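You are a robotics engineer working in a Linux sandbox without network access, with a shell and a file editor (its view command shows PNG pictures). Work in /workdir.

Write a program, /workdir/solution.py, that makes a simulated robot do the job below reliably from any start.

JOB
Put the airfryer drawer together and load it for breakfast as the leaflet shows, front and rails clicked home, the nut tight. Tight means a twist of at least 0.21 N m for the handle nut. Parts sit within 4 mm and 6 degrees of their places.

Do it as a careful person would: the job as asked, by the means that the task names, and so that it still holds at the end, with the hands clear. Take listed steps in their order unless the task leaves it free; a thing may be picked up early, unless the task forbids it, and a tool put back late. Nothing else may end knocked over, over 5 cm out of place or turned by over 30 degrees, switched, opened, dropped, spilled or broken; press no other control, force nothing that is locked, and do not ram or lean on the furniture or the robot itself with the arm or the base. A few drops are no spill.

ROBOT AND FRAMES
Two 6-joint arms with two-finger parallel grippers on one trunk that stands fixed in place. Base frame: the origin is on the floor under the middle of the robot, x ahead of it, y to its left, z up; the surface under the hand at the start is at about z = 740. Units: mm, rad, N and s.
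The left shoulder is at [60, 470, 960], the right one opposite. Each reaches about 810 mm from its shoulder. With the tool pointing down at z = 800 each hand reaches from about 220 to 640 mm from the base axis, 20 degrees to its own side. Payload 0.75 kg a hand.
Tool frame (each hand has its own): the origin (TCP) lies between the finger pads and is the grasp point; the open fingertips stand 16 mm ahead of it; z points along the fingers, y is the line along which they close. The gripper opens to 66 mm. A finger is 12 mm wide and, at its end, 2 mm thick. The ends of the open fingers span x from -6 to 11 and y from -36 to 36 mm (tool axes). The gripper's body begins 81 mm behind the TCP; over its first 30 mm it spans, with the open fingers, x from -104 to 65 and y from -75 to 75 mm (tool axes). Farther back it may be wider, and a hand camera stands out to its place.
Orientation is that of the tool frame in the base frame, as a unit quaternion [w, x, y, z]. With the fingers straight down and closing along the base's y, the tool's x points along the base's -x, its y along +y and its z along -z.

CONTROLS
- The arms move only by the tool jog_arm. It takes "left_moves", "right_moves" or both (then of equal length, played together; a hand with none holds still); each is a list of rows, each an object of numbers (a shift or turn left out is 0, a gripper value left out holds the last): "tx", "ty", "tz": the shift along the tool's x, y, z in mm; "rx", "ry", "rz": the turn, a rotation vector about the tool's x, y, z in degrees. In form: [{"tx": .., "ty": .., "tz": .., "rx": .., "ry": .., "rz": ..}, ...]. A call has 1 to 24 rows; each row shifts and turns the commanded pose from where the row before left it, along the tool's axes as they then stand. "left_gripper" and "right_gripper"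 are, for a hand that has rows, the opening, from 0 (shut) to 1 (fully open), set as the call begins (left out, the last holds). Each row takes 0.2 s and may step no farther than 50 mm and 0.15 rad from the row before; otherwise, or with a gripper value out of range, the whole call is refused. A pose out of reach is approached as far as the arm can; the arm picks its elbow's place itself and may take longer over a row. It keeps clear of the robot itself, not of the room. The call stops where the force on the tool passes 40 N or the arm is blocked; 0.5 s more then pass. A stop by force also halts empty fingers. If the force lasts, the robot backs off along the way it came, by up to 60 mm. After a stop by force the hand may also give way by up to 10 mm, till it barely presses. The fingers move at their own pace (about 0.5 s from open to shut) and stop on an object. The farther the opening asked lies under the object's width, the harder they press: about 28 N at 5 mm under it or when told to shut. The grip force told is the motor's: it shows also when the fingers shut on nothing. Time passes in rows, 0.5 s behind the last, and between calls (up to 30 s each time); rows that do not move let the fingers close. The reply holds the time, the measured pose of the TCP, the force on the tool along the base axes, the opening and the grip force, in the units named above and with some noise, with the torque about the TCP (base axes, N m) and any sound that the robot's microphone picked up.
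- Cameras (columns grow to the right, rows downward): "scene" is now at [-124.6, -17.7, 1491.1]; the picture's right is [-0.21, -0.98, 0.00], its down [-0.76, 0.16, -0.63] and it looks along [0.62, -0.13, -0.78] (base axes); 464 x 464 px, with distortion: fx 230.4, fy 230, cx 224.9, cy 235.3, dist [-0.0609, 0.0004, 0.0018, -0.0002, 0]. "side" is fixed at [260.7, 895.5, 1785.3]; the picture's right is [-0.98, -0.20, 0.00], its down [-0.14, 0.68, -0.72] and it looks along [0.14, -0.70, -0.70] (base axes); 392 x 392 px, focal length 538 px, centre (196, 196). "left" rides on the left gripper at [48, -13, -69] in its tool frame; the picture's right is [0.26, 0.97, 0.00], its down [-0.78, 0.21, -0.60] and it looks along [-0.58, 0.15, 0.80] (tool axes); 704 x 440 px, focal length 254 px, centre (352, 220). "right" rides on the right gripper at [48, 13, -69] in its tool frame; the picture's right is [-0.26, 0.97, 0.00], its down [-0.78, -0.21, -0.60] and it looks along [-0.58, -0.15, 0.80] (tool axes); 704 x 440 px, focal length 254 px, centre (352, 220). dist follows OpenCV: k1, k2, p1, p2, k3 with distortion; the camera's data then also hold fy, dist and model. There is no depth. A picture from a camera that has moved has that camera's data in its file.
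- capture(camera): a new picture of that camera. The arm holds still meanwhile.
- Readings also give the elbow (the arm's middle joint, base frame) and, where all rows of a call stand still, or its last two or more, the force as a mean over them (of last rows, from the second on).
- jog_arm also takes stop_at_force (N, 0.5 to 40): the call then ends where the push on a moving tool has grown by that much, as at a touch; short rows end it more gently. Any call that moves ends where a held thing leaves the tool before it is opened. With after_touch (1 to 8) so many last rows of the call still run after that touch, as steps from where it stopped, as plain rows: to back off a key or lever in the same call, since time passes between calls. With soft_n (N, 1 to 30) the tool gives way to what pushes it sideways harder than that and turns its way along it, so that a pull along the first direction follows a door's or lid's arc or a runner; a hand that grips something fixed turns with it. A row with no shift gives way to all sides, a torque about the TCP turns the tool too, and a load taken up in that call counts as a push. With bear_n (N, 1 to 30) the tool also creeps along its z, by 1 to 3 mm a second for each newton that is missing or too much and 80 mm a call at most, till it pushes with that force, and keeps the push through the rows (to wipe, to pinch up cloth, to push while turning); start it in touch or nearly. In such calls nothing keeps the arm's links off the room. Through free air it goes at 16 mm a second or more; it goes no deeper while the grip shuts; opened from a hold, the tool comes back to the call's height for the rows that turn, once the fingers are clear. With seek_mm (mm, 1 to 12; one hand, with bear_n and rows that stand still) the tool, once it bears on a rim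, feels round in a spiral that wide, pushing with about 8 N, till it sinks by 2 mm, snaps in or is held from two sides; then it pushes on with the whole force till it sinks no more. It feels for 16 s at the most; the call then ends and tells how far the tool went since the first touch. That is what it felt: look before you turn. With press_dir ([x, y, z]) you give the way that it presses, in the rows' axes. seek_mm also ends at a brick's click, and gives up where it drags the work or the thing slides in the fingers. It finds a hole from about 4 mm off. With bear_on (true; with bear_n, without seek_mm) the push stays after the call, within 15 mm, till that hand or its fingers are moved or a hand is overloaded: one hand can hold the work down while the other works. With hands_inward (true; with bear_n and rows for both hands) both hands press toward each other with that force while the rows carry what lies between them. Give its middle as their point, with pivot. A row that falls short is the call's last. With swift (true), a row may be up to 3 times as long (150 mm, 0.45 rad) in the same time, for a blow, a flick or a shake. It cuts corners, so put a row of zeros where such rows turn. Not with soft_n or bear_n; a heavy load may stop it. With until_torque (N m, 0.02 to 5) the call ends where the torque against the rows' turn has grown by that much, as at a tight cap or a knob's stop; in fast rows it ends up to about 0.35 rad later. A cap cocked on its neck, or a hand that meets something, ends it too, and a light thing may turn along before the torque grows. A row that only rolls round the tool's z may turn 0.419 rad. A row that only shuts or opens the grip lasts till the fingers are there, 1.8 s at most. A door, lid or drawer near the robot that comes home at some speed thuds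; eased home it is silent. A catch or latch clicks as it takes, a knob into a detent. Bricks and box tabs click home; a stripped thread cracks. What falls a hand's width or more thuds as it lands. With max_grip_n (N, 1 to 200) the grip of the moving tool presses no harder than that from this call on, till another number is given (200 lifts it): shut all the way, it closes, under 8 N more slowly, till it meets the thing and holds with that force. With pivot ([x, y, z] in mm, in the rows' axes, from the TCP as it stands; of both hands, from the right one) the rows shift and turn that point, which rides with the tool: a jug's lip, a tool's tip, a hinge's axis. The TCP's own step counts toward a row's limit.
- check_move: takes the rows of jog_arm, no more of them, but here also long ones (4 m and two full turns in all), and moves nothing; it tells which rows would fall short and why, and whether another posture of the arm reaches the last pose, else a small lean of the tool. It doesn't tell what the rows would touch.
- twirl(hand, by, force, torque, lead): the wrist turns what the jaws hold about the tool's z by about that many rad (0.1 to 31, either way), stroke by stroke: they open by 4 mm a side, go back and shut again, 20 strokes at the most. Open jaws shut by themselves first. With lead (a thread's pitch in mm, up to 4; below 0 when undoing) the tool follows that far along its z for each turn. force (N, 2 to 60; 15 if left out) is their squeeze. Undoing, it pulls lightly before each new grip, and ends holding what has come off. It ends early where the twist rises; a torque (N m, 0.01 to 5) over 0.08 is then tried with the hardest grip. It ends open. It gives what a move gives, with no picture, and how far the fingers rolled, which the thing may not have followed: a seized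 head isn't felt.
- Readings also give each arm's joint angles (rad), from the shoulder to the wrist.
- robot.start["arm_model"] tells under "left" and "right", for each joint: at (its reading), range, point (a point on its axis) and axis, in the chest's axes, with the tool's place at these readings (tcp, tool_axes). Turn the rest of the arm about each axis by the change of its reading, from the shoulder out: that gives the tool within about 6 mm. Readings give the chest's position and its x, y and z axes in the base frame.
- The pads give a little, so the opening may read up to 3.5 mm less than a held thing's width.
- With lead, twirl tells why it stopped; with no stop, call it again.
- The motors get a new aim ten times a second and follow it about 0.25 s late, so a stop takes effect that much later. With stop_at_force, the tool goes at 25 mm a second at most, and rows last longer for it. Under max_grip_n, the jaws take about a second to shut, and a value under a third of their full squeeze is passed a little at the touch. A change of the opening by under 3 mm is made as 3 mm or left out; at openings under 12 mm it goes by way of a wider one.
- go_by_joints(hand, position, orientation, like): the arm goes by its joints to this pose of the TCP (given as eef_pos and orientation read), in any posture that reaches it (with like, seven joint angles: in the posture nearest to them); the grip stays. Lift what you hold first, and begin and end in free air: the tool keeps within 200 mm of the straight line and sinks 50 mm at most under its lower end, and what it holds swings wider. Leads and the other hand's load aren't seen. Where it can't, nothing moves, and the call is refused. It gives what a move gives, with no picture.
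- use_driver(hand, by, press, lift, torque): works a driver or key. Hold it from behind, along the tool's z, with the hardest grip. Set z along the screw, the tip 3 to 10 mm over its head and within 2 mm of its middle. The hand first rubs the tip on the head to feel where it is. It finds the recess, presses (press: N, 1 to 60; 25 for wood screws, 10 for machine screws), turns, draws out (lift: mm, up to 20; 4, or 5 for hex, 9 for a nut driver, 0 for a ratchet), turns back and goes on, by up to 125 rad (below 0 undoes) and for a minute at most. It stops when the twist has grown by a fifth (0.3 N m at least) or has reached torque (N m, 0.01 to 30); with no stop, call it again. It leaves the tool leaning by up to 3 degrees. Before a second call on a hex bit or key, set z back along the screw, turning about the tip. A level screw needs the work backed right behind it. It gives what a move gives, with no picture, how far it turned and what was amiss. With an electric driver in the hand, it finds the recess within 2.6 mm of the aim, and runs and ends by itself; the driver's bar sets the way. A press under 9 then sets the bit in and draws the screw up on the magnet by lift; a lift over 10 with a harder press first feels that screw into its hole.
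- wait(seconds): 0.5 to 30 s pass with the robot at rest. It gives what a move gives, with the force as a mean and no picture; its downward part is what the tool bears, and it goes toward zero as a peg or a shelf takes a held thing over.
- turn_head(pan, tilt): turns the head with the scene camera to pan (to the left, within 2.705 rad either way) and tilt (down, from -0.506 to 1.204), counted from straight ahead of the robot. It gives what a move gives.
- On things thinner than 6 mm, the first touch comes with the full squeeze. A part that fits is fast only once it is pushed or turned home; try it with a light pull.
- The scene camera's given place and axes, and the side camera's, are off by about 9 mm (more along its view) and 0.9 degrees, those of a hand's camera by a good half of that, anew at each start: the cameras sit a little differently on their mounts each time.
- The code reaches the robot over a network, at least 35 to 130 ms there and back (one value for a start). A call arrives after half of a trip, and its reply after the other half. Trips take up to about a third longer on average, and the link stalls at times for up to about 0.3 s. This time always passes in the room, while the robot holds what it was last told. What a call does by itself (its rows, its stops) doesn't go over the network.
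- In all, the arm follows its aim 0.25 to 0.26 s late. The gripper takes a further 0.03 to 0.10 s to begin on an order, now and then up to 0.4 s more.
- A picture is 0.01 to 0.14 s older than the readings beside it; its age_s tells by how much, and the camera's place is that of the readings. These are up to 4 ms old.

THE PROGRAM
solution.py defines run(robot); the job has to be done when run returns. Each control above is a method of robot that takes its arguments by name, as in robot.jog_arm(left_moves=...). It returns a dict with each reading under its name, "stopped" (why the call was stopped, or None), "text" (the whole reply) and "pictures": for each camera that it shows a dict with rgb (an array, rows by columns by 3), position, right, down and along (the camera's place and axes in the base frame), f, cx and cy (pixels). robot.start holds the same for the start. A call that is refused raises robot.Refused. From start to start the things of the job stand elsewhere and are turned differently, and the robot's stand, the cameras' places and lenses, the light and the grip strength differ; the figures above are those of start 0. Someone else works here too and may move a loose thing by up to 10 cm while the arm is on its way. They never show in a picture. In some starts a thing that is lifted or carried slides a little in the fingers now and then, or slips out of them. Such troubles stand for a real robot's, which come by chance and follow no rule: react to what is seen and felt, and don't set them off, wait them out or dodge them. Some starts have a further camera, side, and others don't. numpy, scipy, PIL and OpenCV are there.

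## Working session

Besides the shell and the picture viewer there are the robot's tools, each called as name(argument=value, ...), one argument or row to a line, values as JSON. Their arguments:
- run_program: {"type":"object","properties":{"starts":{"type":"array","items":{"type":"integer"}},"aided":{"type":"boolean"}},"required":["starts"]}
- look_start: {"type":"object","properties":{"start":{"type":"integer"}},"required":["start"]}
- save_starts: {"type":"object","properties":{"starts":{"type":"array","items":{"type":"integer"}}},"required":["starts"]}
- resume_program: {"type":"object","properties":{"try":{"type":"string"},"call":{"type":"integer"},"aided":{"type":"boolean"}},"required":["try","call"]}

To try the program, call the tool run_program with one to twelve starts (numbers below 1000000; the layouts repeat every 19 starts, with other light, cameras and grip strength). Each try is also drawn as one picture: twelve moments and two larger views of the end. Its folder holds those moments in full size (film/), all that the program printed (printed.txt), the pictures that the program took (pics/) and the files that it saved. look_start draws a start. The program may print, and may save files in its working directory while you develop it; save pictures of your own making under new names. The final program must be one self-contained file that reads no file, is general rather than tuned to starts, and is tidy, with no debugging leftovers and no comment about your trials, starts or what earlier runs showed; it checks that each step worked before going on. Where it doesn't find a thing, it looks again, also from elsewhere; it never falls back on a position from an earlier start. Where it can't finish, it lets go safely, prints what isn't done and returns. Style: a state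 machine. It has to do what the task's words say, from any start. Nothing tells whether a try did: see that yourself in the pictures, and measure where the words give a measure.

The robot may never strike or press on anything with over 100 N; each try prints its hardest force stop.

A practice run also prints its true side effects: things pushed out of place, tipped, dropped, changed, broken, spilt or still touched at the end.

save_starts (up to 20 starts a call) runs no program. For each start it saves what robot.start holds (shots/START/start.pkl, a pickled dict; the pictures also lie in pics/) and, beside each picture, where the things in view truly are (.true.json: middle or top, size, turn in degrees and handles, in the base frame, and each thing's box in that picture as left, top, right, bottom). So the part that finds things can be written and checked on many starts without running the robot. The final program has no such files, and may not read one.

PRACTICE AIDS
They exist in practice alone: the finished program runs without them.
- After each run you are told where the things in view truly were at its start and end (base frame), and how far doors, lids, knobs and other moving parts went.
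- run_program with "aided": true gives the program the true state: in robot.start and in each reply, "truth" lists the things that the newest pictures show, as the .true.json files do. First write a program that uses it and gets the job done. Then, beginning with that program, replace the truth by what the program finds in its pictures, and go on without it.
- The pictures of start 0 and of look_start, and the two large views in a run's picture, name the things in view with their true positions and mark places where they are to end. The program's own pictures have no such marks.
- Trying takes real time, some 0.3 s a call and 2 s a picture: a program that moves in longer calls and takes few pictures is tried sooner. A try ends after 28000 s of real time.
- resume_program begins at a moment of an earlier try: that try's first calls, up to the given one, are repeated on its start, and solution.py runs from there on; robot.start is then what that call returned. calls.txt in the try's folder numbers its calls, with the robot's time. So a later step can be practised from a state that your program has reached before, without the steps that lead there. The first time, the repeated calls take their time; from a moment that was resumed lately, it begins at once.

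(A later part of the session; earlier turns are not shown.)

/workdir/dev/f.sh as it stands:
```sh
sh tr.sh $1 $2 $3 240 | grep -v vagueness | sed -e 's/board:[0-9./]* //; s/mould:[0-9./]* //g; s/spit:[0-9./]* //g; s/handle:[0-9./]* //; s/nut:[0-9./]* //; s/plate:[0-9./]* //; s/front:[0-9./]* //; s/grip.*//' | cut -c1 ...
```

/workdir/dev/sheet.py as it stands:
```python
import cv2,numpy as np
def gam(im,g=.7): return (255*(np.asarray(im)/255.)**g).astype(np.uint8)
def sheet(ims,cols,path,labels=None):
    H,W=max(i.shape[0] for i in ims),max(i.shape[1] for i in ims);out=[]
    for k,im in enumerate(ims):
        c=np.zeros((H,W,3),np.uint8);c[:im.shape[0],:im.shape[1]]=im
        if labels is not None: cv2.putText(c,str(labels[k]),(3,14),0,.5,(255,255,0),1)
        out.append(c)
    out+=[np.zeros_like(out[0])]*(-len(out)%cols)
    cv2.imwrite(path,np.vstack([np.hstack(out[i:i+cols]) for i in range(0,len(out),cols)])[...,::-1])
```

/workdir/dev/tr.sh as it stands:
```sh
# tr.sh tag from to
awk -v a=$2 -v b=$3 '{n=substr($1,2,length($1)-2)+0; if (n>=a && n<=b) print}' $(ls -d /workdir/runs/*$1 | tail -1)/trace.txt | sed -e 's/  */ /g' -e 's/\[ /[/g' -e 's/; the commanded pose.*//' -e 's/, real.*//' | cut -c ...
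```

run_program(
  starts=[500,501,502,503,504,505,506,507,508,509,510,511],
  aided=true,
)

```text
start 500: the program ran to its end; ended at 1886 s after 1123 calls; force stops 0; side effects: none; picture: runs/071_start500/film.png
truly, at the start (base frame, mm): fryer pan middle [558.0, -153.0, 789.0], turned -86.0 degrees; drawer handle middle [404.0, -287.0, 757.0], turned -89.0 degrees; crisper plate middle [584.0, 121.0, 773.0], turned 152.0 degrees; teal egg mould middle [393.0, 85.0, 768.0], turned -9.0 degrees; orange egg mould middle [326.0, 31.0, 768.0], turned -97.0 degrees; orange egg mould middle [459.0, 333.0, 766.0], turned -20.0 degrees; teal egg mould middle [520.0, 368.0, 760.0], turned -153.0 degrees; sausage spit middle [477.0, -410.0, 763.0], turned -89.0 degrees; sausage spit middle [478.0, -450.0, 763.0], turned -89.0 degrees; sausage spit middle [478.0, -490.0, 763.0], turned -89.0 degrees; sausage spit middle [479.0, -530.0, 763.0], turned -89.0 degrees; drawer front middle [539.0, -309.0, 790.0], turned -89.0 degrees; handle nut middle [355.0, -296.0, 755.0], turned 78.0 degrees; notched rail middle [401.0, -107.0, 761.0], turned -89.0 degrees; notched rail middle [349.0, -108.0, 761.0], turned -89.0 degrees; white kitchen board middle [476.0, -126.0, 755.0], turned -89.0 degrees
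truly, at the end (base frame, mm): fryer pan middle [423.0, -55.0, 789.0], turned -57.0 degrees; drawer handle middle [508.0, -186.0, 812.0], turned -59.0 degrees; crisper plate middle [417.0, -46.0, 777.0], turned 123.0 degrees; teal egg mould middle [423.0, 11.0, 772.0], turned 5.0 degrees; orange egg mould middle [472.0, -64.0, 772.0], turned 51.0 degrees; orange egg mould middle [363.0, -29.0, 772.0], turned -172.0 degrees; teal egg mould middle [412.0, -104.0, 772.0], turned -136.0 degrees; sausage spit middle [380.0, 3.0, 832.0], turned -57.0 degrees; sausage spit middle [402.0, -31.0, 832.0], turned -57.0 degrees; sausage spit middle [423.0, -64.0, 832.0], turned -57.0 degrees; sausage spit middle [445.0, -98.0, 832.0], turned -57.0 degrees; drawer front middle [483.0, -147.0, 800.0], turned -57.0 degrees; handle nut middle [489.0, -157.0, 829.0], turned -82.0 degrees; notched rail middle [482.0, -2.0, 827.0], turned -57.0 degrees; notched rail middle [351.0, -88.0, 827.0], turned -57.0 degrees
[1083] set_right: the right hand was stopped: stopped in row 3 (right hand): the held thing left 
[1122] The drawer is put together and loaded.
JUDGE 14/14 seen, worst 2.1 
calls 1123 clock 1886 real 1411 cpu 164 troubles 1

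start 501: the program ran to its end; ended at 2153 s after 1306 calls; force stops 0; side effects: none; picture: runs/071_start501/film.png
truly, at the start (base frame, mm): fryer pan middle [590.0, -210.0, 789.0], turned -163.0 degrees; drawer handle middle [415.0, -330.0, 757.0], turned -90.0 degrees; crisper plate middle [623.0, 112.0, 769.0], turned -105.0 degrees; teal egg mould middle [386.0, 294.0, 765.0], turned -38.0 degrees; orange egg mould middle [315.0, 60.0, 766.0], turned 121.0 degrees; orange egg mould middle [485.0, 294.0, 765.0], turned -70.0 degrees; teal egg mould middle [407.0, 151.0, 768.0], turned -33.0 degrees; sausage spit middle [486.0, -455.0, 763.0], turned -90.0 degrees; sausage spit middle [486.0, -495.0, 763.0], turned -90.0 degrees; sausage spit middle [486.0, -535.0, 763.0], turned -90.0 degrees; sausage spit middle [486.0, -575.0, 763.0], turned -90.0 degrees; drawer front middle [550.0, -354.0, 790.0], turned -90.0 degrees; handle nut middle [358.0, -330.0, 755.0], turned -90.0 degrees; notched rail middle [403.0, -139.0, 753.0], turned 87.0 degrees; notched rail middle [363.0, -150.0, 761.0], turned -90.0 degrees; white kitchen board middle [490.0, -170.0, 755.0], turned -90.0 degrees
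truly, at the end (base frame, mm): fryer pan middle [426.0, -45.0, 789.0], turned -19.0 degrees; drawer handle middle [573.0, -97.0, 812.0], turned -22.0 degrees; crisper plate middle [417.0, -42.0, 777.0], turned 161.0 degrees; teal egg mould middle [447.0, -91.0, 772.0], turned -141.0 degrees; orange egg mould middle [362.0, -62.0, 772.0], turned 136.0 degrees; orange egg mould middle [471.0, -23.0, 772.0], turned 162.0 degrees; teal egg mould middle [386.0, 7.0, 772.0], turned -22.0 degrees; sausage spit middle [395.0, -39.0, 832.0], turned -19.0 degrees; sausage spit middle [471.0, -65.0, 832.0], turned -19.0 degrees; sausage spit middle [358.0, -26.0, 832.0], turned -19.0 degrees; sausage spit middle [433.0, -51.0, 832.0], turned -19.0 degrees; drawer front middle [530.0, -80.0, 800.0], turned -19.0 degrees; handle nut middle [541.0, -84.0, 829.0], turned 20.0 degrees; notched rail middle [441.0, 33.0, 827.0], turned 161.0 degrees; notched rail middle [390.0, -115.0, 827.0], turned 161.0 degrees
[690] decide: there is no way to put the plate in
[1305] The drawer is put together and loaded.
JUDGE 14/14 seen, worst 2.1 
calls 1306 clock 2153 real 1569 cpu 210 troubles 1

start 502: the program ran to its end; ended at 1979 s after 1232 calls; force stops 0; side effects: none; picture: runs/071_start502/film.png
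truly, at the start (base frame, mm): fryer pan middle [610.0, 56.0, 789.0], turned -102.0 degrees; drawer handle middle [351.0, -220.0, 757.0], turned 176.0 degrees; crisper plate middle [572.0, 382.0, 773.0], turned 82.0 degrees; teal egg mould middle [327.0, 328.0, 768.0], turned 30.0 degrees; orange egg mould middle [365.0, 179.0, 768.0], turned 87.0 degrees; orange egg mould middle [405.0, 341.0, 768.0], turned -91.0 degrees; teal egg mould middle [428.0, 534.0, 760.0], turned -120.0 degrees; sausage spit middle [474.0, -270.0, 763.0], turned -91.0 degrees; sausage spit middle [473.0, -310.0, 763.0], turned -91.0 degrees; sausage spit middle [472.0, -350.0, 763.0], turned -91.0 degrees; sausage spit middle [471.0, -390.0, 763.0], turned -91.0 degrees; drawer front middle [540.0, -171.0, 790.0], turned -91.0 degrees; handle nut middle [348.0, -143.0, 755.0], turned -91.0 degrees; notched rail middle [409.0, 36.0, 761.0], turned -91.0 degrees; notched rail middle [357.0, 37.0, 761.0], turned -91.0 degrees; white kitchen board middle [484.0, 15.0, 755.0], turned -91.0 degrees
truly, at the end (base frame, mm): fryer pan middle [422.0, -19.0, 789.0], turned -177.0 degrees; drawer handle middle [266.0, -27.0, 812.0], turned -179.0 degrees; crisper plate middle [434.0, -19.0, 777.0], turned 3.0 degrees; teal egg mould middle [481.0, -52.0, 772.0], turned -100.0 degrees; orange egg mould middle [477.0, 20.0, 772.0], turned 47.0 degrees; orange egg mould middle [392.0, -58.0, 772.0], turned 91.0 degrees; teal egg mould middle [387.0, 14.0, 772.0], turned 170.0 degrees; sausage spit middle [454.0, -13.0, 832.0], turned -177.0 degrees; sausage spit middle [414.0, -14.0, 832.0], turned -177.0 degrees; sausage spit middle [374.0, -17.0, 832.0], turned -177.0 degrees; sausage spit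 middle [494.0, -9.0, 832.0], turned -177.0 degrees; drawer front middle [313.0, -25.0, 800.0], turned -177.0 degrees; handle nut middle [301.0, -26.0, 829.0], turned 91.0 degrees; notched rail middle [429.0, 60.0, 827.0], turned 3.0 degrees; notched rail middle [438.0, -97.0, 827.0], turned -177.0 degrees
[1231] The drawer is put together and loaded.
JUDGE 14/14 seen, worst 2.1 
calls 1232 clock 1979 real 1459 cpu 173 troubles 0

start 503: the program ran to its end; ended at 1966 s after 1223 calls; force stops 0; side effects: none; picture: runs/071_start503/film.png
truly, at the start (base frame, mm): fryer pan middle [615.0, -111.0, 789.0], turned 108.0 degrees; drawer handle middle [348.0, -358.0, 757.0], turned -1.0 degrees; crisper plate middle [638.0, 199.0, 769.0], turned -99.0 degrees; teal egg mould middle [441.0, 40.0, 768.0], turned 4.0 degrees; orange egg mould middle [332.0, 278.0, 768.0], turned 92.0 degrees; orange egg mould middle [503.0, 308.0, 768.0], turned 113.0 degrees; teal egg mould middle [431.0, 299.0, 768.0], turned 75.0 degrees; sausage spit middle [486.0, -404.0, 763.0], turned -90.0 degrees; sausage spit middle [486.0, -444.0, 763.0], turned -90.0 degrees; sausage spit middle [486.0, -484.0, 763.0], turned -90.0 degrees; sausage spit middle [486.0, -524.0, 763.0], turned -90.0 degrees; drawer front middle [550.0, -304.0, 790.0], turned -90.0 degrees; handle nut middle [358.0, -280.0, 755.0], turned -90.0 degrees; notched rail middle [415.0, -100.0, 761.0], turned -90.0 degrees; notched rail middle [365.0, -82.0, 753.0], turned 76.0 degrees; white kitchen board middle [490.0, -120.0, 755.0], turned -90.0 degrees
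truly, at the end (base frame, mm): fryer pan middle [413.0, -36.0, 789.0], turned -89.0 degrees; drawer handle middle [415.0, -193.0, 812.0], turned -93.0 degrees; crisper plate middle [414.0, -25.0, 777.0], turned -89.0 degrees; teal egg mould middle [449.0, 21.0, 772.0], turned -86.0 degrees; orange egg mould middle [377.0, 19.0, 772.0], turned 79.0 degrees; orange egg mould middle [451.0, -69.0, 772.0], turned -17.0 degrees; teal egg mould middle [379.0, -71.0, 772.0], turned 108.0 degrees; sausage spit middle [407.0, 36.0, 832.0], turned -89.0 degrees; sausage spit middle [410.0, -44.0, 832.0], turned -89.0 degrees; sausage spit middle [410.0, -84.0, 832.0], turned -89.0 degrees; sausage spit middle [408.0, -4.0, 832.0], turned -89.0 degrees; drawer front middle [416.0, -146.0, 800.0], turned -89.0 degrees; handle nut middle [416.0, -158.0, 829.0], turned -73.0 degrees; notched rail middle [334.0, -27.0, 827.0], turned -89.0 degrees; notched rail middle [491.0, -23.0, 827.0], turned -89.0 degrees
[1115] fit_in: the right hand was stopped on its way: stopped in row 5 (right hand): the held thi
[1116] recover: the spit has left the fingers
[1222] The drawer is put together and loaded.
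JUDGE 14/14 seen, worst 1.7 
calls 1223 clock 1966 real 1457 cpu 171 troubles 2

start 504: the program ran to its end; ended at 1900 s after 1100 calls; force stops 0; side effects: none; picture: runs/071_start504/film.png
truly, at the start (base frame, mm): fryer pan middle [545.0, -69.0, 789.0], turned 60.0 degrees; drawer handle middle [265.0, -385.0, 754.0], turned 91.0 degrees; crisper plate middle [534.0, 286.0, 773.0], turned -49.0 degrees; teal egg mould middle [277.0, 139.0, 768.0], turned 36.0 degrees; orange egg mould middle [404.0, 125.0, 768.0], turned 133.0 degrees; orange egg mould middle [355.0, 255.0, 768.0], turned -90.0 degrees; teal egg mould middle [354.0, 377.0, 768.0], turned 105.0 degrees; sausage spit middle [436.0, -354.0, 763.0], turned -90.0 degrees; sausage spit middle [436.0, -394.0, 763.0], turned -90.0 degrees; sausage spit middle [436.0, -434.0, 763.0], turned -90.0 degrees; sausage spit middle [436.0, -474.0, 763.0], turned -90.0 degrees; drawer front middle [500.0, -254.0, 790.0], turned -90.0 degrees; handle nut middle [294.0, -215.0, 755.0], turned -100.0 degrees; notched rail middle [365.0, -50.0, 761.0], turned -90.0 degrees; notched rail middle [313.0, -50.0, 761.0], turned -90.0 degrees; white kitchen board middle [440.0, -70.0, 755.0], turned -90.0 degrees
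truly, at the end (base frame, mm): fryer pan middle [390.0, -60.0, 789.0], turned -43.0 degrees; drawer handle middle [503.0, -167.0, 812.0], turned -45.0 degrees; crisper plate middle [382.0, -52.0, 777.0], turned -43.0 degrees; teal egg mould middle [373.0, 5.0, 772.0], turned 34.0 degrees; orange egg mould middle [324.0, -48.0, 772.0], turned 104.0 degrees; orange egg mould middle [439.0, -57.0, 772.0], turned -178.0 degrees; teal egg mould middle [390.0, -109.0, 772.0], turned 164.0 degrees; sausage spit middle [364.0, -40.0, 832.0], turned -43.0 degrees; sausage spit middle [335.0, -13.0, 832.0], turned -44.0 degrees; sausage spit middle [422.0, -96.0, 832.0], turned -43.0 degrees; sausage spit middle [393.0, -68.0, 832.0], turned -43.0 degrees; drawer front middle [469.0, -135.0, 800.0], turned -43.0 degrees; handle nut middle [478.0, -143.0, 829.0], turned 170.0 degrees; notched rail middle [327.0, -109.0, 827.0], turned -43.0 degrees; notched rail middle [435.0, 5.0, 827.0], turned -43.0 degrees
[1099] The drawer is put together and loaded.
JUDGE 14/14 seen, worst 1.8 
calls 1100 clock 1900 real 1399 cpu 167 troubles 0

start 505: the program ran to its end; ended at 1804 s after 1121 calls; force stops 0; side effects: none; picture: runs/071_start505/film.png
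truly, at the start (base frame, mm): fryer pan middle [579.0, -33.0, 789.0], turned 72.0 degrees; drawer handle middle [410.0, -162.0, 757.0], turned -77.0 degrees; crisper plate middle [605.0, 207.0, 769.0], turned -7.0 degrees; teal egg mould middle [315.0, 184.0, 766.0], turned -6.0 degrees; orange egg mould middle [313.0, 411.0, 765.0], turned -103.0 degrees; orange egg mould middle [491.0, 523.0, 760.0], turned -116.0 degrees; teal egg mould middle [439.0, 396.0, 768.0], turned -94.0 degrees; sausage spit middle [486.0, -305.0, 763.0], turned -90.0 degrees; sausage spit middle [486.0, -345.0, 763.0], turned -90.0 degrees; sausage spit middle [486.0, -385.0, 763.0], turned -90.0 degrees; sausage spit middle [486.0, -425.0, 763.0], turned -90.0 degrees; drawer front middle [550.0, -204.0, 790.0], turned -90.0 degrees; handle nut middle [358.0, -180.0, 755.0], turned -90.0 degrees; notched rail middle [433.0, 11.0, 753.0], turned 97.0 degrees; notched rail middle [363.0, 0.0, 761.0], turned -90.0 degrees; white kitchen board middle [490.0, -20.0, 755.0], turned -90.0 degrees
truly, at the end (base frame, mm): fryer pan middle [418.0, -9.0, 789.0], turned 179.0 degrees; drawer handle middle [262.0, -7.0, 812.0], turned 177.0 degrees; crisper plate middle [431.0, -10.0, 777.0], turned -1.0 degrees; teal egg mould middle [386.0, 26.0, 772.0], turned 35.0 degrees; orange egg mould middle [476.0, 25.0, 772.0], turned 73.0 degrees; orange egg mould middle [386.0, -45.0, 772.0], turned 30.0 degrees; teal egg mould middle [475.0, -46.0, 772.0], turned -4.0 degrees; sausage spit middle [489.0, -4.0, 832.0], turned 179.0 degrees; sausage spit middle [410.0, -4.0, 832.0], turned 179.0 degrees; sausage spit middle [449.0, -4.0, 832.0], turned 179.0 degrees; sausage spit middle [369.0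, -3.0, 832.0], turned 179.0 degrees; drawer front middle [308.0, -8.0, 800.0], turned 179.0 degrees; handle nut middle [296.0, -8.0, 829.0], turned -155.0 degrees; notched rail middle [429.0, -88.0, 827.0], turned -1.0 degrees; notched rail middle [430.0, 69.0, 827.0], turned -1.0 degrees
[1120] The drawer is put together and loaded.
JUDGE 14/14 seen, worst 2.3 
calls 1121 clock 1804 real 1322 cpu 167 troubles 0

start 506: the program ran to its end; ended at 1848 s after 1095 calls; force stops 0; side effects: none; picture: runs/071_start506/film.png
truly, at the start (base frame, mm): fryer pan middle [541.0, 19.0, 789.0], turned -177.0 degrees; drawer handle middle [370.0, -171.0, 757.0], turned -91.0 degrees; crisper plate middle [554.0, 221.0, 769.0], turned -9.0 degrees; teal egg mould middle [328.0, 142.0, 768.0], turned 63.0 degrees; orange egg mould middle [301.0, 223.0, 768.0], turned -25.0 degrees; orange egg mould middle [495.0, 402.0, 768.0], turned 163.0 degrees; teal egg mould middle [356.0, 320.0, 768.0], turned 120.0 degrees; sausage spit middle [440.0, -297.0, 763.0], turned -91.0 degrees; sausage spit middle [439.0, -337.0, 763.0], turned -91.0 degrees; sausage spit middle [439.0, -377.0, 763.0], turned -91.0 degrees; sausage spit middle [438.0, -417.0, 763.0], turned -91.0 degrees; drawer front middle [504.0, -197.0, 790.0], turned -91.0 degrees; handle nut middle [313.0, -171.0, 755.0], turned -91.0 degrees; notched rail middle [371.0, 9.0, 761.0], turned -91.0 degrees; notched rail middle [319.0, 9.0, 761.0], turned -91.0 degrees; white kitchen board middle [446.0, -12.0, 755.0], turned -91.0 degrees
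truly, at the end (base frame, mm): fryer pan middle [375.0, -11.0, 789.0], turned -163.0 degrees; drawer handle middle [226.0, -57.0, 812.0], turned -164.0 degrees; crisper plate middle [386.0, -8.0, 777.0], turned 17.0 degrees; teal egg mould middle [440.0, -30.0, 772.0], turned 125.0 degrees; orange egg mould middle [354.0, -56.0, 772.0], turned 45.0 degrees; orange egg mould middle [419.0, 39.0, 772.0], turned 61.0 degrees; teal egg mould middle [333.0, 13.0, 772.0], turned 110.0 degrees; sausage spit middle [405.0, 2.0, 832.0], turned -163.0 degrees; sausage spit middle [442.0, 14.0, 832.0], turned -163.0 degrees; sausage spit middle [366.0, -9.0, 832.0], turned -163.0 degrees; sausage spit middle [328.0, -21.0, 832.0], turned -163.0 degrees; drawer front middle [270.0, -43.0, 800.0], turned -163.0 degrees; handle nut middle [259.0, -47.0, 828.0], turned 25.0 degrees; notched rail middle [363.0, 67.0, 827.0], turned 17.0 degrees; notched rail middle [409.0, -83.0, 827.0], turned -163.0 degrees
[1094] The drawer is put together and loaded.
JUDGE 14/14 seen, worst 1.3 
calls 1095 clock 1848 real 1391 cpu 162 troubles 0

start 507: the program ran to its end; ended at 1990 s after 1209 calls; force stops 0; side effects: none; picture: runs/071_start507/film.png
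truly, at the start (base frame, mm): fryer pan middle [600.0, -136.0, 789.0], turned 168.0 degrees; drawer handle middle [415.0, -280.0, 757.0], turned -90.0 degrees; crisper plate middle [630.0, 116.0, 769.0], turned -106.0 degrees; teal egg mould middle [336.0, 220.0, 768.0], turned 70.0 degrees; orange egg mould middle [408.0, 70.0, 768.0], turned 82.0 degrees; orange egg mould middle [407.0, 349.0, 764.0], turned -180.0 degrees; teal egg mould middle [483.0, 289.0, 768.0], turned -96.0 degrees; sausage spit middle [486.0, -404.0, 763.0], turned -90.0 degrees; sausage spit middle [486.0, -444.0, 763.0], turned -90.0 degrees; sausage spit middle [486.0, -484.0, 763.0], turned -90.0 degrees; sausage spit middle [486.0, -524.0, 763.0], turned -90.0 degrees; drawer front middle [550.0, -304.0, 790.0], turned -90.0 degrees; handle nut middle [366.0, -261.0, 755.0], turned 171.0 degrees; notched rail middle [415.0, -100.0, 761.0], turned -90.0 degrees; notched rail middle [363.0, -100.0, 761.0], turned -90.0 degrees; white kitchen board middle [490.0, -120.0, 755.0], turned -90.0 degrees
truly, at the end (base frame, mm): fryer pan middle [431.0, -34.0, 789.0], turned -78.0 degrees; drawer handle middle [462.0, -188.0, 812.0], turned -82.0 degrees; crisper plate middle [429.0, -24.0, 777.0], turned 102.0 degrees; teal egg mould middle [455.0, 27.0, 772.0], turned 2.0 degrees; orange egg mould middle [384.0, 12.0, 772.0], turned 74.0 degrees; orange egg mould middle [473.0, -61.0, 772.0], turned 48.0 degrees; teal egg mould middle [403.0, -76.0, 772.0], turned -82.0 degrees; sausage spit middle [420.0, -4.0, 832.0], turned -78.0 degrees; sausage spit middle [413.0, 35.0, 832.0], turned -78.0 degrees; sausage spit middle [428.0, -43.0, 832.0], turned -78.0 degrees; sausage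 spit middle [437.0, -82.0, 832.0], turned -78.0 degrees; drawer front middle [453.0, -142.0, 800.0], turned -78.0 degrees; handle nut middle [456.0, -153.0, 829.0], turned -169.0 degrees; notched rail middle [505.0, -7.0, 827.0], turned 102.0 degrees; notched rail middle [352.0, -39.0, 827.0], turned -78.0 degrees
[1208] The drawer is put together and loaded.
JUDGE 14/14 seen, worst 1.9 
calls 1209 clock 1990 real 1449 cpu 181 troubles 0

start 508: the program ran to its end; ended at 1869 s after 1132 calls; force stops 0; side effects: none; picture: runs/071_start508/film.png
truly, at the start (base frame, mm): fryer pan middle [629.0, -145.0, 789.0], turned -89.0 degrees; drawer handle middle [326.0, -423.0, 757.0], turned -52.0 degrees; crisper plate middle [551.0, 189.0, 773.0], turned 61.0 degrees; teal egg mould middle [338.0, 88.0, 768.0], turned 131.0 degrees; orange egg mould middle [335.0, 186.0, 768.0], turned -38.0 degrees; orange egg mould middle [532.0, 384.0, 760.0], turned 96.0 degrees; teal egg mould middle [405.0, 285.0, 768.0], turned -90.0 degrees; sausage spit middle [486.0, -405.0, 763.0], turned -90.0 degrees; sausage spit middle [486.0, -445.0, 763.0], turned -90.0 degrees; sausage spit middle [486.0, -485.0, 763.0], turned -90.0 degrees; sausage spit middle [486.0, -525.0, 763.0], turned -90.0 degrees; drawer front middle [550.0, -304.0, 790.0], turned -90.0 degrees; handle nut middle [358.0, -280.0, 755.0], turned -90.0 degrees; notched rail middle [415.0, -100.0, 761.0], turned -90.0 degrees; notched rail middle [363.0, -100.0, 761.0], turned -90.0 degrees; white kitchen board middle [490.0, -120.0, 755.0], turned -90.0 degrees
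truly, at the end (base frame, mm): fryer pan middle [432.0, -29.0, 789.0], turned -72.0 degrees; drawer handle middle [479.0, -178.0, 812.0], turned -76.0 degrees; crisper plate middle [430.0, -17.0, 777.0], turned 107.0 degrees; teal egg mould middle [450.0, 37.0, 772.0], turned 132.0 degrees; orange egg mould middle [382.0, 15.0, 772.0], turned -67.0 degrees; orange egg mould middle [477.0, -49.0, 772.0], turned -38.0 degrees; teal egg mould middle [409.0, -71.0, 772.0], turned -54.0 degrees; sausage spit middle [406.0, 39.0, 832.0], turned -72.0 degrees; sausage spit middle [432.0, -37.0, 832.0], turned -72.0 degrees; sausage spit middle [443.0, -75.0, 832.0], turned -72.0 degrees; sausage spit middle [419.0, 1.0, 832.0], turned -72.0 degrees; drawer front middle [466.0, -133.0, 800.0], turned -72.0 degrees; handle nut middle [469.0, -144.0, 829.0], turned -55.0 degrees; notched rail middle [354.0, -41.0, 827.0], turned -72.0 degrees; notched rail middle [504.0, 6.0, 827.0], turned -72.0 degrees
[1131] The drawer is put together and loaded.
JUDGE 14/14 seen, worst 2.3 
calls 1132 clock 1869 real 1365 cpu 161 troubles 0

start 509: the program ran to its end; ended at 2443 s after 1459 calls; force stops 0; side effects: none; picture: runs/071_start509/film.png
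truly, at the start (base frame, mm): fryer pan middle [572.0, -29.0, 789.0], turned 77.0 degrees; drawer handle middle [305.0, -166.0, 749.0], turned 97.0 degrees; crisper plate middle [590.0, 236.0, 773.0], turned -151.0 degrees; teal egg mould middle [341.0, 111.0, 768.0], turned -32.0 degrees; orange egg mould middle [357.0, 200.0, 768.0], turned 21.0 degrees; orange egg mould middle [397.0, 288.0, 768.0], turned -88.0 degrees; teal egg mould middle [444.0, 409.0, 768.0], turned 59.0 degrees; sausage spit middle [495.0, -319.0, 763.0], turned -88.0 degrees; sausage spit middle [496.0, -359.0, 763.0], turned -88.0 degrees; sausage spit middle [498.0, -399.0, 763.0], turned -88.0 degrees; sausage spit middle [499.0, -439.0, 763.0], turned -88.0 degrees; drawer front middle [556.0, -217.0, 790.0], turned -88.0 degrees; handle nut middle [369.0, -216.0, 755.0], turned -102.0 degrees; notched rail middle [416.0, -17.0, 761.0], turned -88.0 degrees; notched rail middle [364.0, -18.0, 761.0], turned -88.0 degrees; white kitchen board middle [491.0, -35.0, 755.0], turned -88.0 degrees
truly, at the end (base frame, mm): fryer pan middle [422.0, -7.0, 789.0], turned 166.0 degrees; drawer handle middle [270.0, 29.0, 812.0], turned 167.0 degrees; crisper plate middle [433.0, -11.0, 777.0], turned 167.0 degrees; teal egg mould middle [398.0, 35.0, 772.0], turned -109.0 degrees; orange egg mould middle [486.0, 14.0, 772.0], turned -53.0 degrees; orange egg mould middle [382.0, -36.0, 772.0], turned -41.0 degrees; teal egg mould middle [469.0, -56.0, 772.0], turned 140.0 degrees; sausage spit middle [492.0, -18.0, 832.0], turned 166.0 degrees; sausage spit middle [415.0, 0.0, 832.0], turned 166.0 degrees; sausage spit middle [454.0, -9.0, 832.0], turned 166.0 degrees; sausage spit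 middle [375.0, 8.0, 832.0], turned 166.0 degrees; drawer front middle [315.0, 19.0, 800.0], turned 167.0 degrees; handle nut middle [303.0, 22.0, 828.0], turned 122.0 degrees; notched rail middle [451.0, 67.0, 827.0], turned -14.0 degrees; notched rail middle [414.0, -86.0, 827.0], turned 166.0 degrees
[885] fit_in: the left hand was stopped on its way: stopped in row 5 (left hand): the held thing
[886] recover: the plate has left the fingers
[1405] check: the spit does not sit in its place
[1458] The drawer is put together and loaded.
JUDGE 14/14 seen, worst 2.5 
calls 1459 clock 2443 real 1718 cpu 206 troubles 3

start 510: the program ran to its end; ended at 2055 s after 1275 calls; force stops 0; side effects: none; picture: runs/071_start510/film.png
truly, at the start (base frame, mm): fryer pan middle [623.0, 130.0, 789.0], turned -88.0 degrees; drawer handle middle [344.0, -271.0, 757.0], turned -70.0 degrees; crisper plate middle [557.0, 341.0, 773.0], turned -89.0 degrees; teal egg mould middle [369.0, 229.0, 768.0], turned 3.0 degrees; orange egg mould middle [305.0, 411.0, 765.0], turned 9.0 degrees; orange egg mould middle [400.0, 403.0, 768.0], turned -89.0 degrees; teal egg mould middle [515.0, 483.0, 768.0], turned -18.0 degrees; sausage spit middle [494.0, -205.0, 763.0], turned -89.0 degrees; sausage spit middle [495.0, -245.0, 763.0], turned -89.0 degrees; sausage spit middle [495.0, -285.0, 763.0], turned -89.0 degrees; sausage spit middle [496.0, -325.0, 763.0], turned -89.0 degrees; drawer front middle [545.0, -58.0, 772.0], turned 14.0 degrees; handle nut middle [363.0, -83.0, 755.0], turned -89.0 degrees; notched rail middle [411.0, 43.0, 753.0], turned -102.0 degrees; notched rail middle [365.0, 97.0, 761.0], turned -89.0 degrees; white kitchen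 board middle [492.0, 80.0, 755.0], turned -89.0 degrees
truly, at the end (base frame, mm): fryer pan middle [423.0, 9.0, 789.0], turned 163.0 degrees; drawer handle middle [273.0, 52.0, 812.0], turned 164.0 degrees; crisper plate middle [434.0, 5.0, 777.0], turned 163.0 degrees; teal egg mould middle [466.0, -42.0, 772.0], turned 89.0 degrees; orange egg mould middle [380.0, -16.0, 772.0], turned 101.0 degrees; orange egg mould middle [487.0, 27.0, 772.0], turned 148.0 degrees; teal egg mould middle [401.0, 53.0, 772.0], turned -81.0 degrees; sausage spit middle [378.0, 27.0, 832.0], turned 163.0 degrees; sausage spit middle [417.0, 16.0, 832.0], turned 163.0 degrees; sausage spit middle [493.0, -7.0, 832.0], turned 163.0 degrees; sausage spit middle [455.0, 4.0, 832.0], turned 163.0 degrees; drawer front middle [318.0, 40.0, 800.0], turned 164.0 degrees; handle nut middle [307.0, 43.0, 829.0], turned -83.0 degrees; notched rail middle [457.0, 81.0, 827.0], turned 163.0 degrees; notched rail middle [412.0, -70.0, 827.0], turned -17.0 degrees
[1274] The drawer is put together and loaded.
JUDGE 14/14 seen, worst 2.9 handle[-1  3  0]y1t0
calls 1275 clock 2055 real 1519 cpu 202 troubles 0

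start 511: the program ran to its end; ended at 2041 s after 1253 calls; force stops 0; side effects: none; picture: runs/071_start511/film.png
truly, at the start (base frame, mm): fryer pan middle [596.0, -104.0, 789.0], turned 0.0 degrees; drawer handle middle [309.0, -408.0, 754.0], turned 77.0 degrees; crisper plate middle [625.0, 154.0, 769.0], turned -97.0 degrees; teal egg mould middle [431.0, 60.0, 768.0], turned 56.0 degrees; orange egg mould middle [343.0, 130.0, 768.0], turned -17.0 degrees; orange egg mould middle [405.0, 205.0, 768.0], turned -90.0 degrees; teal egg mould middle [449.0, 297.0, 768.0], turned 129.0 degrees; sausage spit middle [486.0, -405.0, 763.0], turned -90.0 degrees; sausage spit middle [486.0, -445.0, 763.0], turned -90.0 degrees; sausage spit middle [486.0, -485.0, 763.0], turned -90.0 degrees; sausage spit middle [486.0, -525.0, 763.0], turned -90.0 degrees; drawer front middle [550.0, -304.0, 790.0], turned -90.0 degrees; handle nut middle [358.0, -280.0, 755.0], turned -90.0 degrees; notched rail middle [415.0, -100.0, 761.0], turned -90.0 degrees; notched rail middle [363.0, -100.0, 761.0], turned -90.0 degrees; white kitchen board middle [490.0, -120.0, 755.0], turned -90.0 degrees
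truly, at the end (base frame, mm): fryer pan middle [422.0, -37.0, 789.0], turned -78.0 degrees; drawer handle middle [453.0, -190.0, 812.0], turned -81.0 degrees; crisper plate middle [421.0, -26.0, 777.0], turned -78.0 degrees; teal egg mould middle [447.0, 26.0, 772.0], turned 30.0 degrees; orange egg mould middle [377.0, 10.0, 772.0], turned -63.0 degrees; orange egg mould middle [466.0, -62.0, 772.0], turned 145.0 degrees; teal egg mould middle [395.0, -78.0, 772.0], turned 155.0 degrees; sausage spit middle [420.0, -45.0, 832.0], turned -78.0 degrees; sausage spit middle [413.0, -6.0, 832.0], turned -78.0 degrees; sausage spit middle [404.0, 33.0, 832.0], turned -78.0 degrees; sausage spit middle [428.0, -84.0, 832.0], turned -78.0 degrees; drawer front middle [445.0, -144.0, 800.0], turned -78.0 degrees; handle nut middle [447.0, -156.0, 829.0], turned -56.0 degrees; notched rail middle [343.0, -41.0, 827.0], turned -78.0 degrees; notched rail middle [497.0, -9.0, 827.0], turned 102.0 degrees
[728] fetch: the teal mould is no longer before the fingers
[853] check: the orange mould does not sit in its place
[1252] The drawer is put together and loaded.
JUDGE 14/14 seen, worst 2.3 
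calls 1253 clock 2041 real 1496 cpu 188 troubles 2
```

```bash
cd /workdir/dev; f(){ sh tr.sh $1 $2 $3 175 | sed -e 's/board:[0-9./]* //' -e 's/mould:[0-9./]* //g' -e 's/front:[0-9./]* //' -e 's/handle:[0-9./]* //' -e 's/nut:[0-9./]* //'; }; f 071_start500 1062 1100; echo; f 071_start509 1385 1425
```

```text
[1064] look l pan:0.79/27 spit:0.85/41 spit:0.83/41 spit:0.85/34 spit:0.82/38 rail:0.80/66 seat [-0. 0.5 16.2] rot[0.1 0.2 0. ]
[1065] look r pan:0.45/26 spit:0.82/28 spit:0.84/31 spit:0.79/52 seat [-0.4 0.3 15.7] rot[0.5 0.1 -0. ] grip [-1.2 0.2 0.6] rot[0.1 0.9 0.1] w21.5
[1072] sink 13:-0.7,-1.0,0.0 10:-0.8,-0.6,0.6 7:-0.7,-0.1,1.0 4:-0.6,-0.6,0.4 1:-0.5,-0.6,-0.0 -2:-0.4,1.5,2.8 -5:-0.3,1.8,2.5
[1073] look r spit:0.82/26 spit:0.83/26 spit:0.78/52 rail:0.79/30 seat [-0.3 1.4 0.1] rot[1.2 0.1 0.1] grip [-0.8 0.3 3.5] rot[0.1 1.4 0.3] w21.7
[1074] look l pan:0.79/27 spit:0.84/40 spit:0.81/41 spit:0.84/34 spit:0.82/26 rail:0.80/66 seat [-0.3 1.4 0.9] rot[0.4 1.6 0. ]
[1074] == set_right spit (1819 s
[1076] look l pan:0.80/27 spit:0.85/40 spit:0.83/41 spit:0.84/34 spit:0.83/26 rail:0.80/66 seat [0.3 -0.2 1.7] rot[-0.1 0.1 0.1]
[1077] look r spit:0.79/60 rail:0.79/26 seat [0.7 -0.4 1.2] rot[0.3 1.5 0.1] grip [-0.6 0.5 4.2] rot[3. 0.9 -0.3] w21.7
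[1079] look l pan:0.79/27 spit:0.84/40 spit:0.82/41 spit:0.84/34 spit:0.81/27 rail:0.81/66 seat [0.1 0.7 2.5] rot[-0.1 0.5 0.2]
[1080] look r spit:0.83/27 spit:0.77/60 rail:0.81/27 seat [0. 0.5 2.3] rot[0.2 1.1 0. ] grip [-0.6 0.3 4.3] rot[1.1 1. -0. ] w21.7
[1083] jog_arm: stopped in row 3 (right hand): the held thing left the tool
[1083] !! set_right: the right hand was stopped: stopped in row 3 (right hand): the held thing left the tool
[1083] == recover (1828 s
[1084] look r spit:0.47/43 rail:0.77/31 seat [0.3 -0.1 -8.3] rot[-2.7 0. 0.8] grip [0.6 0.3 4.6] rot[0.2 -1.5 0.7] w18.4
[1086] look r pan:0.55/29 plate:0.84/36 spit:0.84/27 spit:0.85/30 spit:0.84/33 spit:0.77/47 seat [-0.9 4.2 40.5] rot[2. 1.1 0.2] grip [2.3 0.2 13.
[1086] == think_again (1831 s
[1086] == fit_in spit (1831 s
[1088] look r pan:0.50/28 plate:0.81/39 spit:0.84/25 spit:0.85/30 spit:0.84/33 spit:0.75/47 seat [0.4 0.6 38.7] rot[0.3 0.3 -0. ] grip [2.3 0.2 13
[1088] vagueness 2.23
[1091] look l pan:0.70/33 spit:0.83/47 spit:0.80/51 spit:0.84/48 spit:0.84/27 rail:0.81/73 rail:0.83/58 seat [0.5 1. 39.2] rot[0.3 1.5 -0.2]
[1092] look r pan:0.49/28 plate:0.84/33 spit:0.84/30 spit:0.84/32 spit:0.76/47 seat [0.5 1.2 39.3] rot[0.4 3.1 -0.1] grip [2.3 -0. 13.5] rot[3.1 1
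[1092] == insert (1842 s
[1096] look l spit:0.84/45 spit:0.80/51 spit:0.85/48 spit:0.82/36 rail:0.79/72 rail:0.83/57 seat [-0.3 0.3 14.7] rot[0. 1. -0.1]
[1097] look r spit:0.81/26 spit:0.82/25 spit:0.79/47 seat [-0. 0.3 14.5] rot[0.2 0.9 -0. ] grip [2.3 -0. 13.6] rot[3.7 1.6 -0.4] w18
[1100] look l spit:0.82/45 spit:0.80/51 spit:0.84/48 spit:0.82/37 rail:0.79/72 rail:0.82/57 seat [0.7 -0. 14.9] rot[-0.1 0.7 -0.2]

[1388] sink 12:0.6,0.9,-1.3 9:0.9,1.3,-1.6 6:0.9,-0.6,2.0 3:0.4,1.7,-1.6 0:-0.2,-0.1,1.3 -3:-1.1,-1.1,2.5 -6:-1.2,-1.2,5.3
[1389] look r pan:0.74/33 spit:0.80/61 rail:0.72/42 seat [-0.4 -1.3 0.1] rot[0.3 -0. -0. ] grip [0.6 0.2 -1.1] rot[-0.3 1.4 -0.2] w2
[1390] look l pan:0.78/31 spit:0.79/35 spit:0.82/37 spit:0.80/29 spit:0.82/30 rail:0.74/26 rail:0.81/76 seat [-0.6 -1.7 0.2] rot[0.4 0.4 -0. ]
[1390] == set_right spit (2336 s
[1393] look l pan:0.76/31 spit:0.79/35 spit:0.82/37 spit:0.80/29 spit:0.82/32 rail:0.76/27 rail:0.80/77 seat [0.1 -0.4 2.2] rot[-0.1 0.1 0.1]
[1394] look r spit:0.80/61 rail:0.73/39 seat [0.5 -1.3 2.9] rot[0. 0.3 0.1] grip [0.2 0.3 -0.8] rot[0.3 1.8 -0.1] w21.6
[1397] look l pan:0.76/31 spit:0.80/35 spit:0.81/37 spit:0.80/29 spit:0.81/32 rail:0.77/27 rail:0.80/77 seat [-0.1 0.4 1.2] rot[-0. 0.1 -0. ]
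[1398] look r spit:0.79/61 rail:0.70/39 seat [0.3 0.1 1.2] rot[-0.1 0.4 -0. ] grip [0.2 0.3 -0.7] rot[0.3 1.8 -0.1] w21.6
[1399] sink -2:-0.9,-1.6,3.5
[1400] look r pan:0.75/33 spit:0.80/61 rail:0.77/39 seat [-0.5 -1.2 1.6] rot[-0.7 0.4 -0.1] grip [0.5 0.3 -0.5] rot[0.2 1.8 -0.1] w2
[1401] look l pan:0.75/31 spit:0.81/35 spit:0.81/37 spit:0.81/29 spit:0.82/31 rail:0.76/28 rail:0.81/76 seat [-0.6 -1.4 1.8] rot[-0.6 0.5 -0.1]
[1401] == set_right spit (2345 s
[1401] == release (2345 s
[1403] == check (2350 s
[1404] look l pan:0.77/33 spit:0.80/35 spit:0.81/37 spit:0.81/37 spit:0.82/37 rail:0.74/52 rail:0.81/76 
[1405] look r pan:0.53/53 plate:0.80/46 spit:0.85/26 spit:0.83/64 rail:0.82/41 
[1405] !! check: the spit does not sit in its place
[1405] sits spit [-0.6 -2.4 1.6] rot[0.3 0. -0.1]
[1405] == recover (2350 s
[1405] == fetch spit cost 0.1 right lean 10 at [0. 0. 0.5] final (2350 s
[1411] look r pan:0.61/42 plate:0.84/59 spit:0.78/39 spit:0.78/39 spit:0.78/56 spit:0.81/59 rail:0.77/37 rail:0.76/44 
[1413] look r pan:0.50/36 plate:0.79/28 spit:0.79/26 spit:0.81/41 spit:0.79/52 spit:0.83/63 rail:0.72/51 
[1420] closed 21.6 [-0.5 0. 0.3] rot[0. 0. -0.]
[1420] == set_right spit (2382 s
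[1422] look r plate:0.81/27 spit:0.84/25 spit:0.76/37 spit:0.83/57 rail:0.75/39 seat [0.7 -1. 0.6] rot[0. 0.2 -0.1] grip [-0.3 0.2 -1. ] rot[-0.2 -0. -0.2] w21.6
```

```bash
cd /workdir/dev; f(){ sh tr.sh $1 $2 $3 175 | sed -e 's/board:[0-9./]* //' -e 's/front:[0-9./]* //' -e 's/handle:[0-9./]* //' -e 's/nut:[0-9./]* //'; }; f 071_start511 835 875; echo; f 071_start501 685 740 | grep -E "==|!!"; echo; f 071_start509 878 915
```

```text
[837] look l plate:0.84/52 mould:0.78/78 mould:0.77/58 seat [0.4 -1.3 19.2] rot[-0. 0.3 -0.2] grip [-1.2 0.6 0.9] rot[0.2 0.6 -0.2] w3.9
[841] look l plate:0.84/51 mould:0.78/79 mould:0.76/58 seat [-0.1 -0.7 19.8] rot[-0.2 0.3 -0.3] grip [-1.2 0.6 0.9] rot[0.1 0.6 -0.3] w3.9
[849] sink 17:0.2,-0.8,-0.2 14:-1.1,-0.9,-2.4 11:-0.0,-0.1,0.7 7:1.2,0.8,2.1 4:0.0,0.7,0.6 1:-0.3,0.9,0.7 -2:0.5,0.9,2.5 -5:0.9,1.0,5.4
[850] look l plate:0.77/61 mould:0.74/44 mould:0.74/40 seat [-0.1 0.1 1.2] rot[0.4 -0.3 -0.3] grip [-1.2 0.7 1.1] rot[0.3 0.8 -0. ] w3.9
[850] == release (1430 s
[852] == check (1434 s
[853] look l pan:0.84/27 plate:0.79/71 mould:0.73/43 mould:0.76/49 
[853] !! check: the orange mould does not sit in its place
[853] sits orange mould [-0.4 -0.1 4.2] rot[3.1 -4.1 -0. ]
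[853] == recover (1434 s
[854] == fetch orange mould cost 0.7 right lean 6 at [-0. -21.1 33. ] final (1437 s
[859] look r pan:0.82/58 plate:0.84/104 mould:0.62/49 
[861] look r pan:0.73/49 plate:0.85/134 mould:0.72/56 
[868] closed 3.1 [0.3 0. -0.3] rot[0. -0. 0.]
[870] look r pan:0.81/42 plate:0.85/80 mould:0.80/53 seat [0.3 1.5 30.3] rot[3.6 -5.3 30.2] grip [0.4 -0.2 0. ] rot[0.1 -1.2 -0.2] w3.1
[870] == fit_in orange mould (1467 s
[872] look r pan:0.85/30 plate:0.84/58 mould:0.53/53 mould:0.78/52 seat [1.2 -0.7 36. ] rot[-0.1 0.2 -0.7] grip [0.2 -0.3 -0. ] rot[-0.1 -1.2 0. ] w3.1
[872] vagueness 0.73
[872] == insert (1472 s

[690] == arrange (1193 s
[690] !! decide: there is no way to put the plate in
[690] == recover (1193 s
[690] == search plate (1193 s
[697] == arrange (1213 s
[697] == drag (1213 s
[720] == search pan (1246 s
[723] == arrange (1252 s
[723] == arrange (1252 s
[723] == drag (1252 s

[882] closed 9.6 [0.9 -0. 0.4] rot[-0. 0.2 0. ]
[884] look l plate:0.76/135 grip [1.4 -0.2 0.9] rot[-0.2 0.3 0.1] w9.6
[884] == fit_in plate (1581 s
[885] jog_arm: stopped in row 5 (left hand): the held thing left the tool
[885] !! fit_in: the left hand was stopped on its way: stopped in row 5 (left hand): the held thing left the tool
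[885] == recover (1583 s
[886] look l pan:0.83/26 plate:0.21/129 grip [1.4 -0.2 0.9] rot[-0.2 0.3 0.1] w0.0
[886] !! recover: the plate has left the fingers
[886] == recover (1583 s
[886] == search plate (1583 s
[889] look l mould:0.76/26 mould:0.78/25 rail:0.69/34 
[889] == fetch plate cost 0.7 left lean 20 at [0. 0. 39.] final (1590 s
[892] look l plate:0.74/142 mould:0.64/30 
[894] look l plate:0.77/158 
[900] closed 9.6 [-1.4 -0. -0.4] rot[-0. -0.2 0. ]
[902] look l plate:0.75/140 grip [-0.5 -0.2 -0.3] rot[-0.6 -0.2 -0.1] w9.6
[902] == fit_in plate (1612 s
[905] look l plate:0.79/140 seat [-0.3 0.1 86.9] rot[-1.1 0. -0.3] grip [-0.4 -0.2 -0.4] rot[-0.5 -0.2 -0. ] w9.6
[905] vagueness 7.22
[908] look r pan:0.76/48 plate:0.78/116 seat [-0.5 0.9 87.4] rot[-0.6 0.2 -0.2]
[909] look l plate:0.79/139 seat [-0.4 0.3 87.2] rot[-0.7 0.3 -0.3] grip [-0.5 -0.2 -0.4] rot[-0.4 -0. -0. ] w9.6
[909] == insert (1628 s
[913] look r pan:0.77/48 plate:0.77/114 seat [-0.3 -2.5 75.9] rot[-0.3 0.1 -0.2]
[914] look l plate:0.78/139 seat [-0.4 -2.7 75.7] rot[-0.5 0.1 -0.2] grip [-0.5 -0.2 -0.3] rot[-0.4 -0.1 -0. ] w9.6
```

```bash
cd /workdir; cat dev/leaf.py | head -30
```

```text
from ex import *
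from sheet import *
L=pickle.load(open(sys.argv[1]+'/log.pkl','rb'))
c=np.array([807,-234,873.]);u=np.array([np.cos(-105*D),np.sin(-105*D),0]);back=np.array([-u[1],u[0],0])
t=33*D;v=back*np.sin(t)+np.array([0,0,np.cos(t)])
ims=[]
for l in L:
    p=l['pic'];Rc=np.c_[p['right'],p['down'],p['along']];n=np.cross(u,v)
    ray=Rc@[0,-100/254.5,1];ctr=p['position']+ray*((c-p['position'])@n)/(ray@n)
    a,b=np.meshgrid(np.arange(-330,330)/3.,np.arange(-220,220)/3.)
    P=ctr+a[...,None]*u-b[...,None]*v;X=(P-p['position'])@Rc
    ims.append(gam(cv2.remap(p['rgb'],(X[...,0]/X[...,2]*254.5+352).astype('f'),(X[...,1]/X[...,2]*254.5+220).astype('f'),cv2.INTER_CUBIC),.75))
sheet(ims[:6],2,'/workdir/view/s.png');sheet(ims[6:],2,'/workdir/view/s2.png')
```

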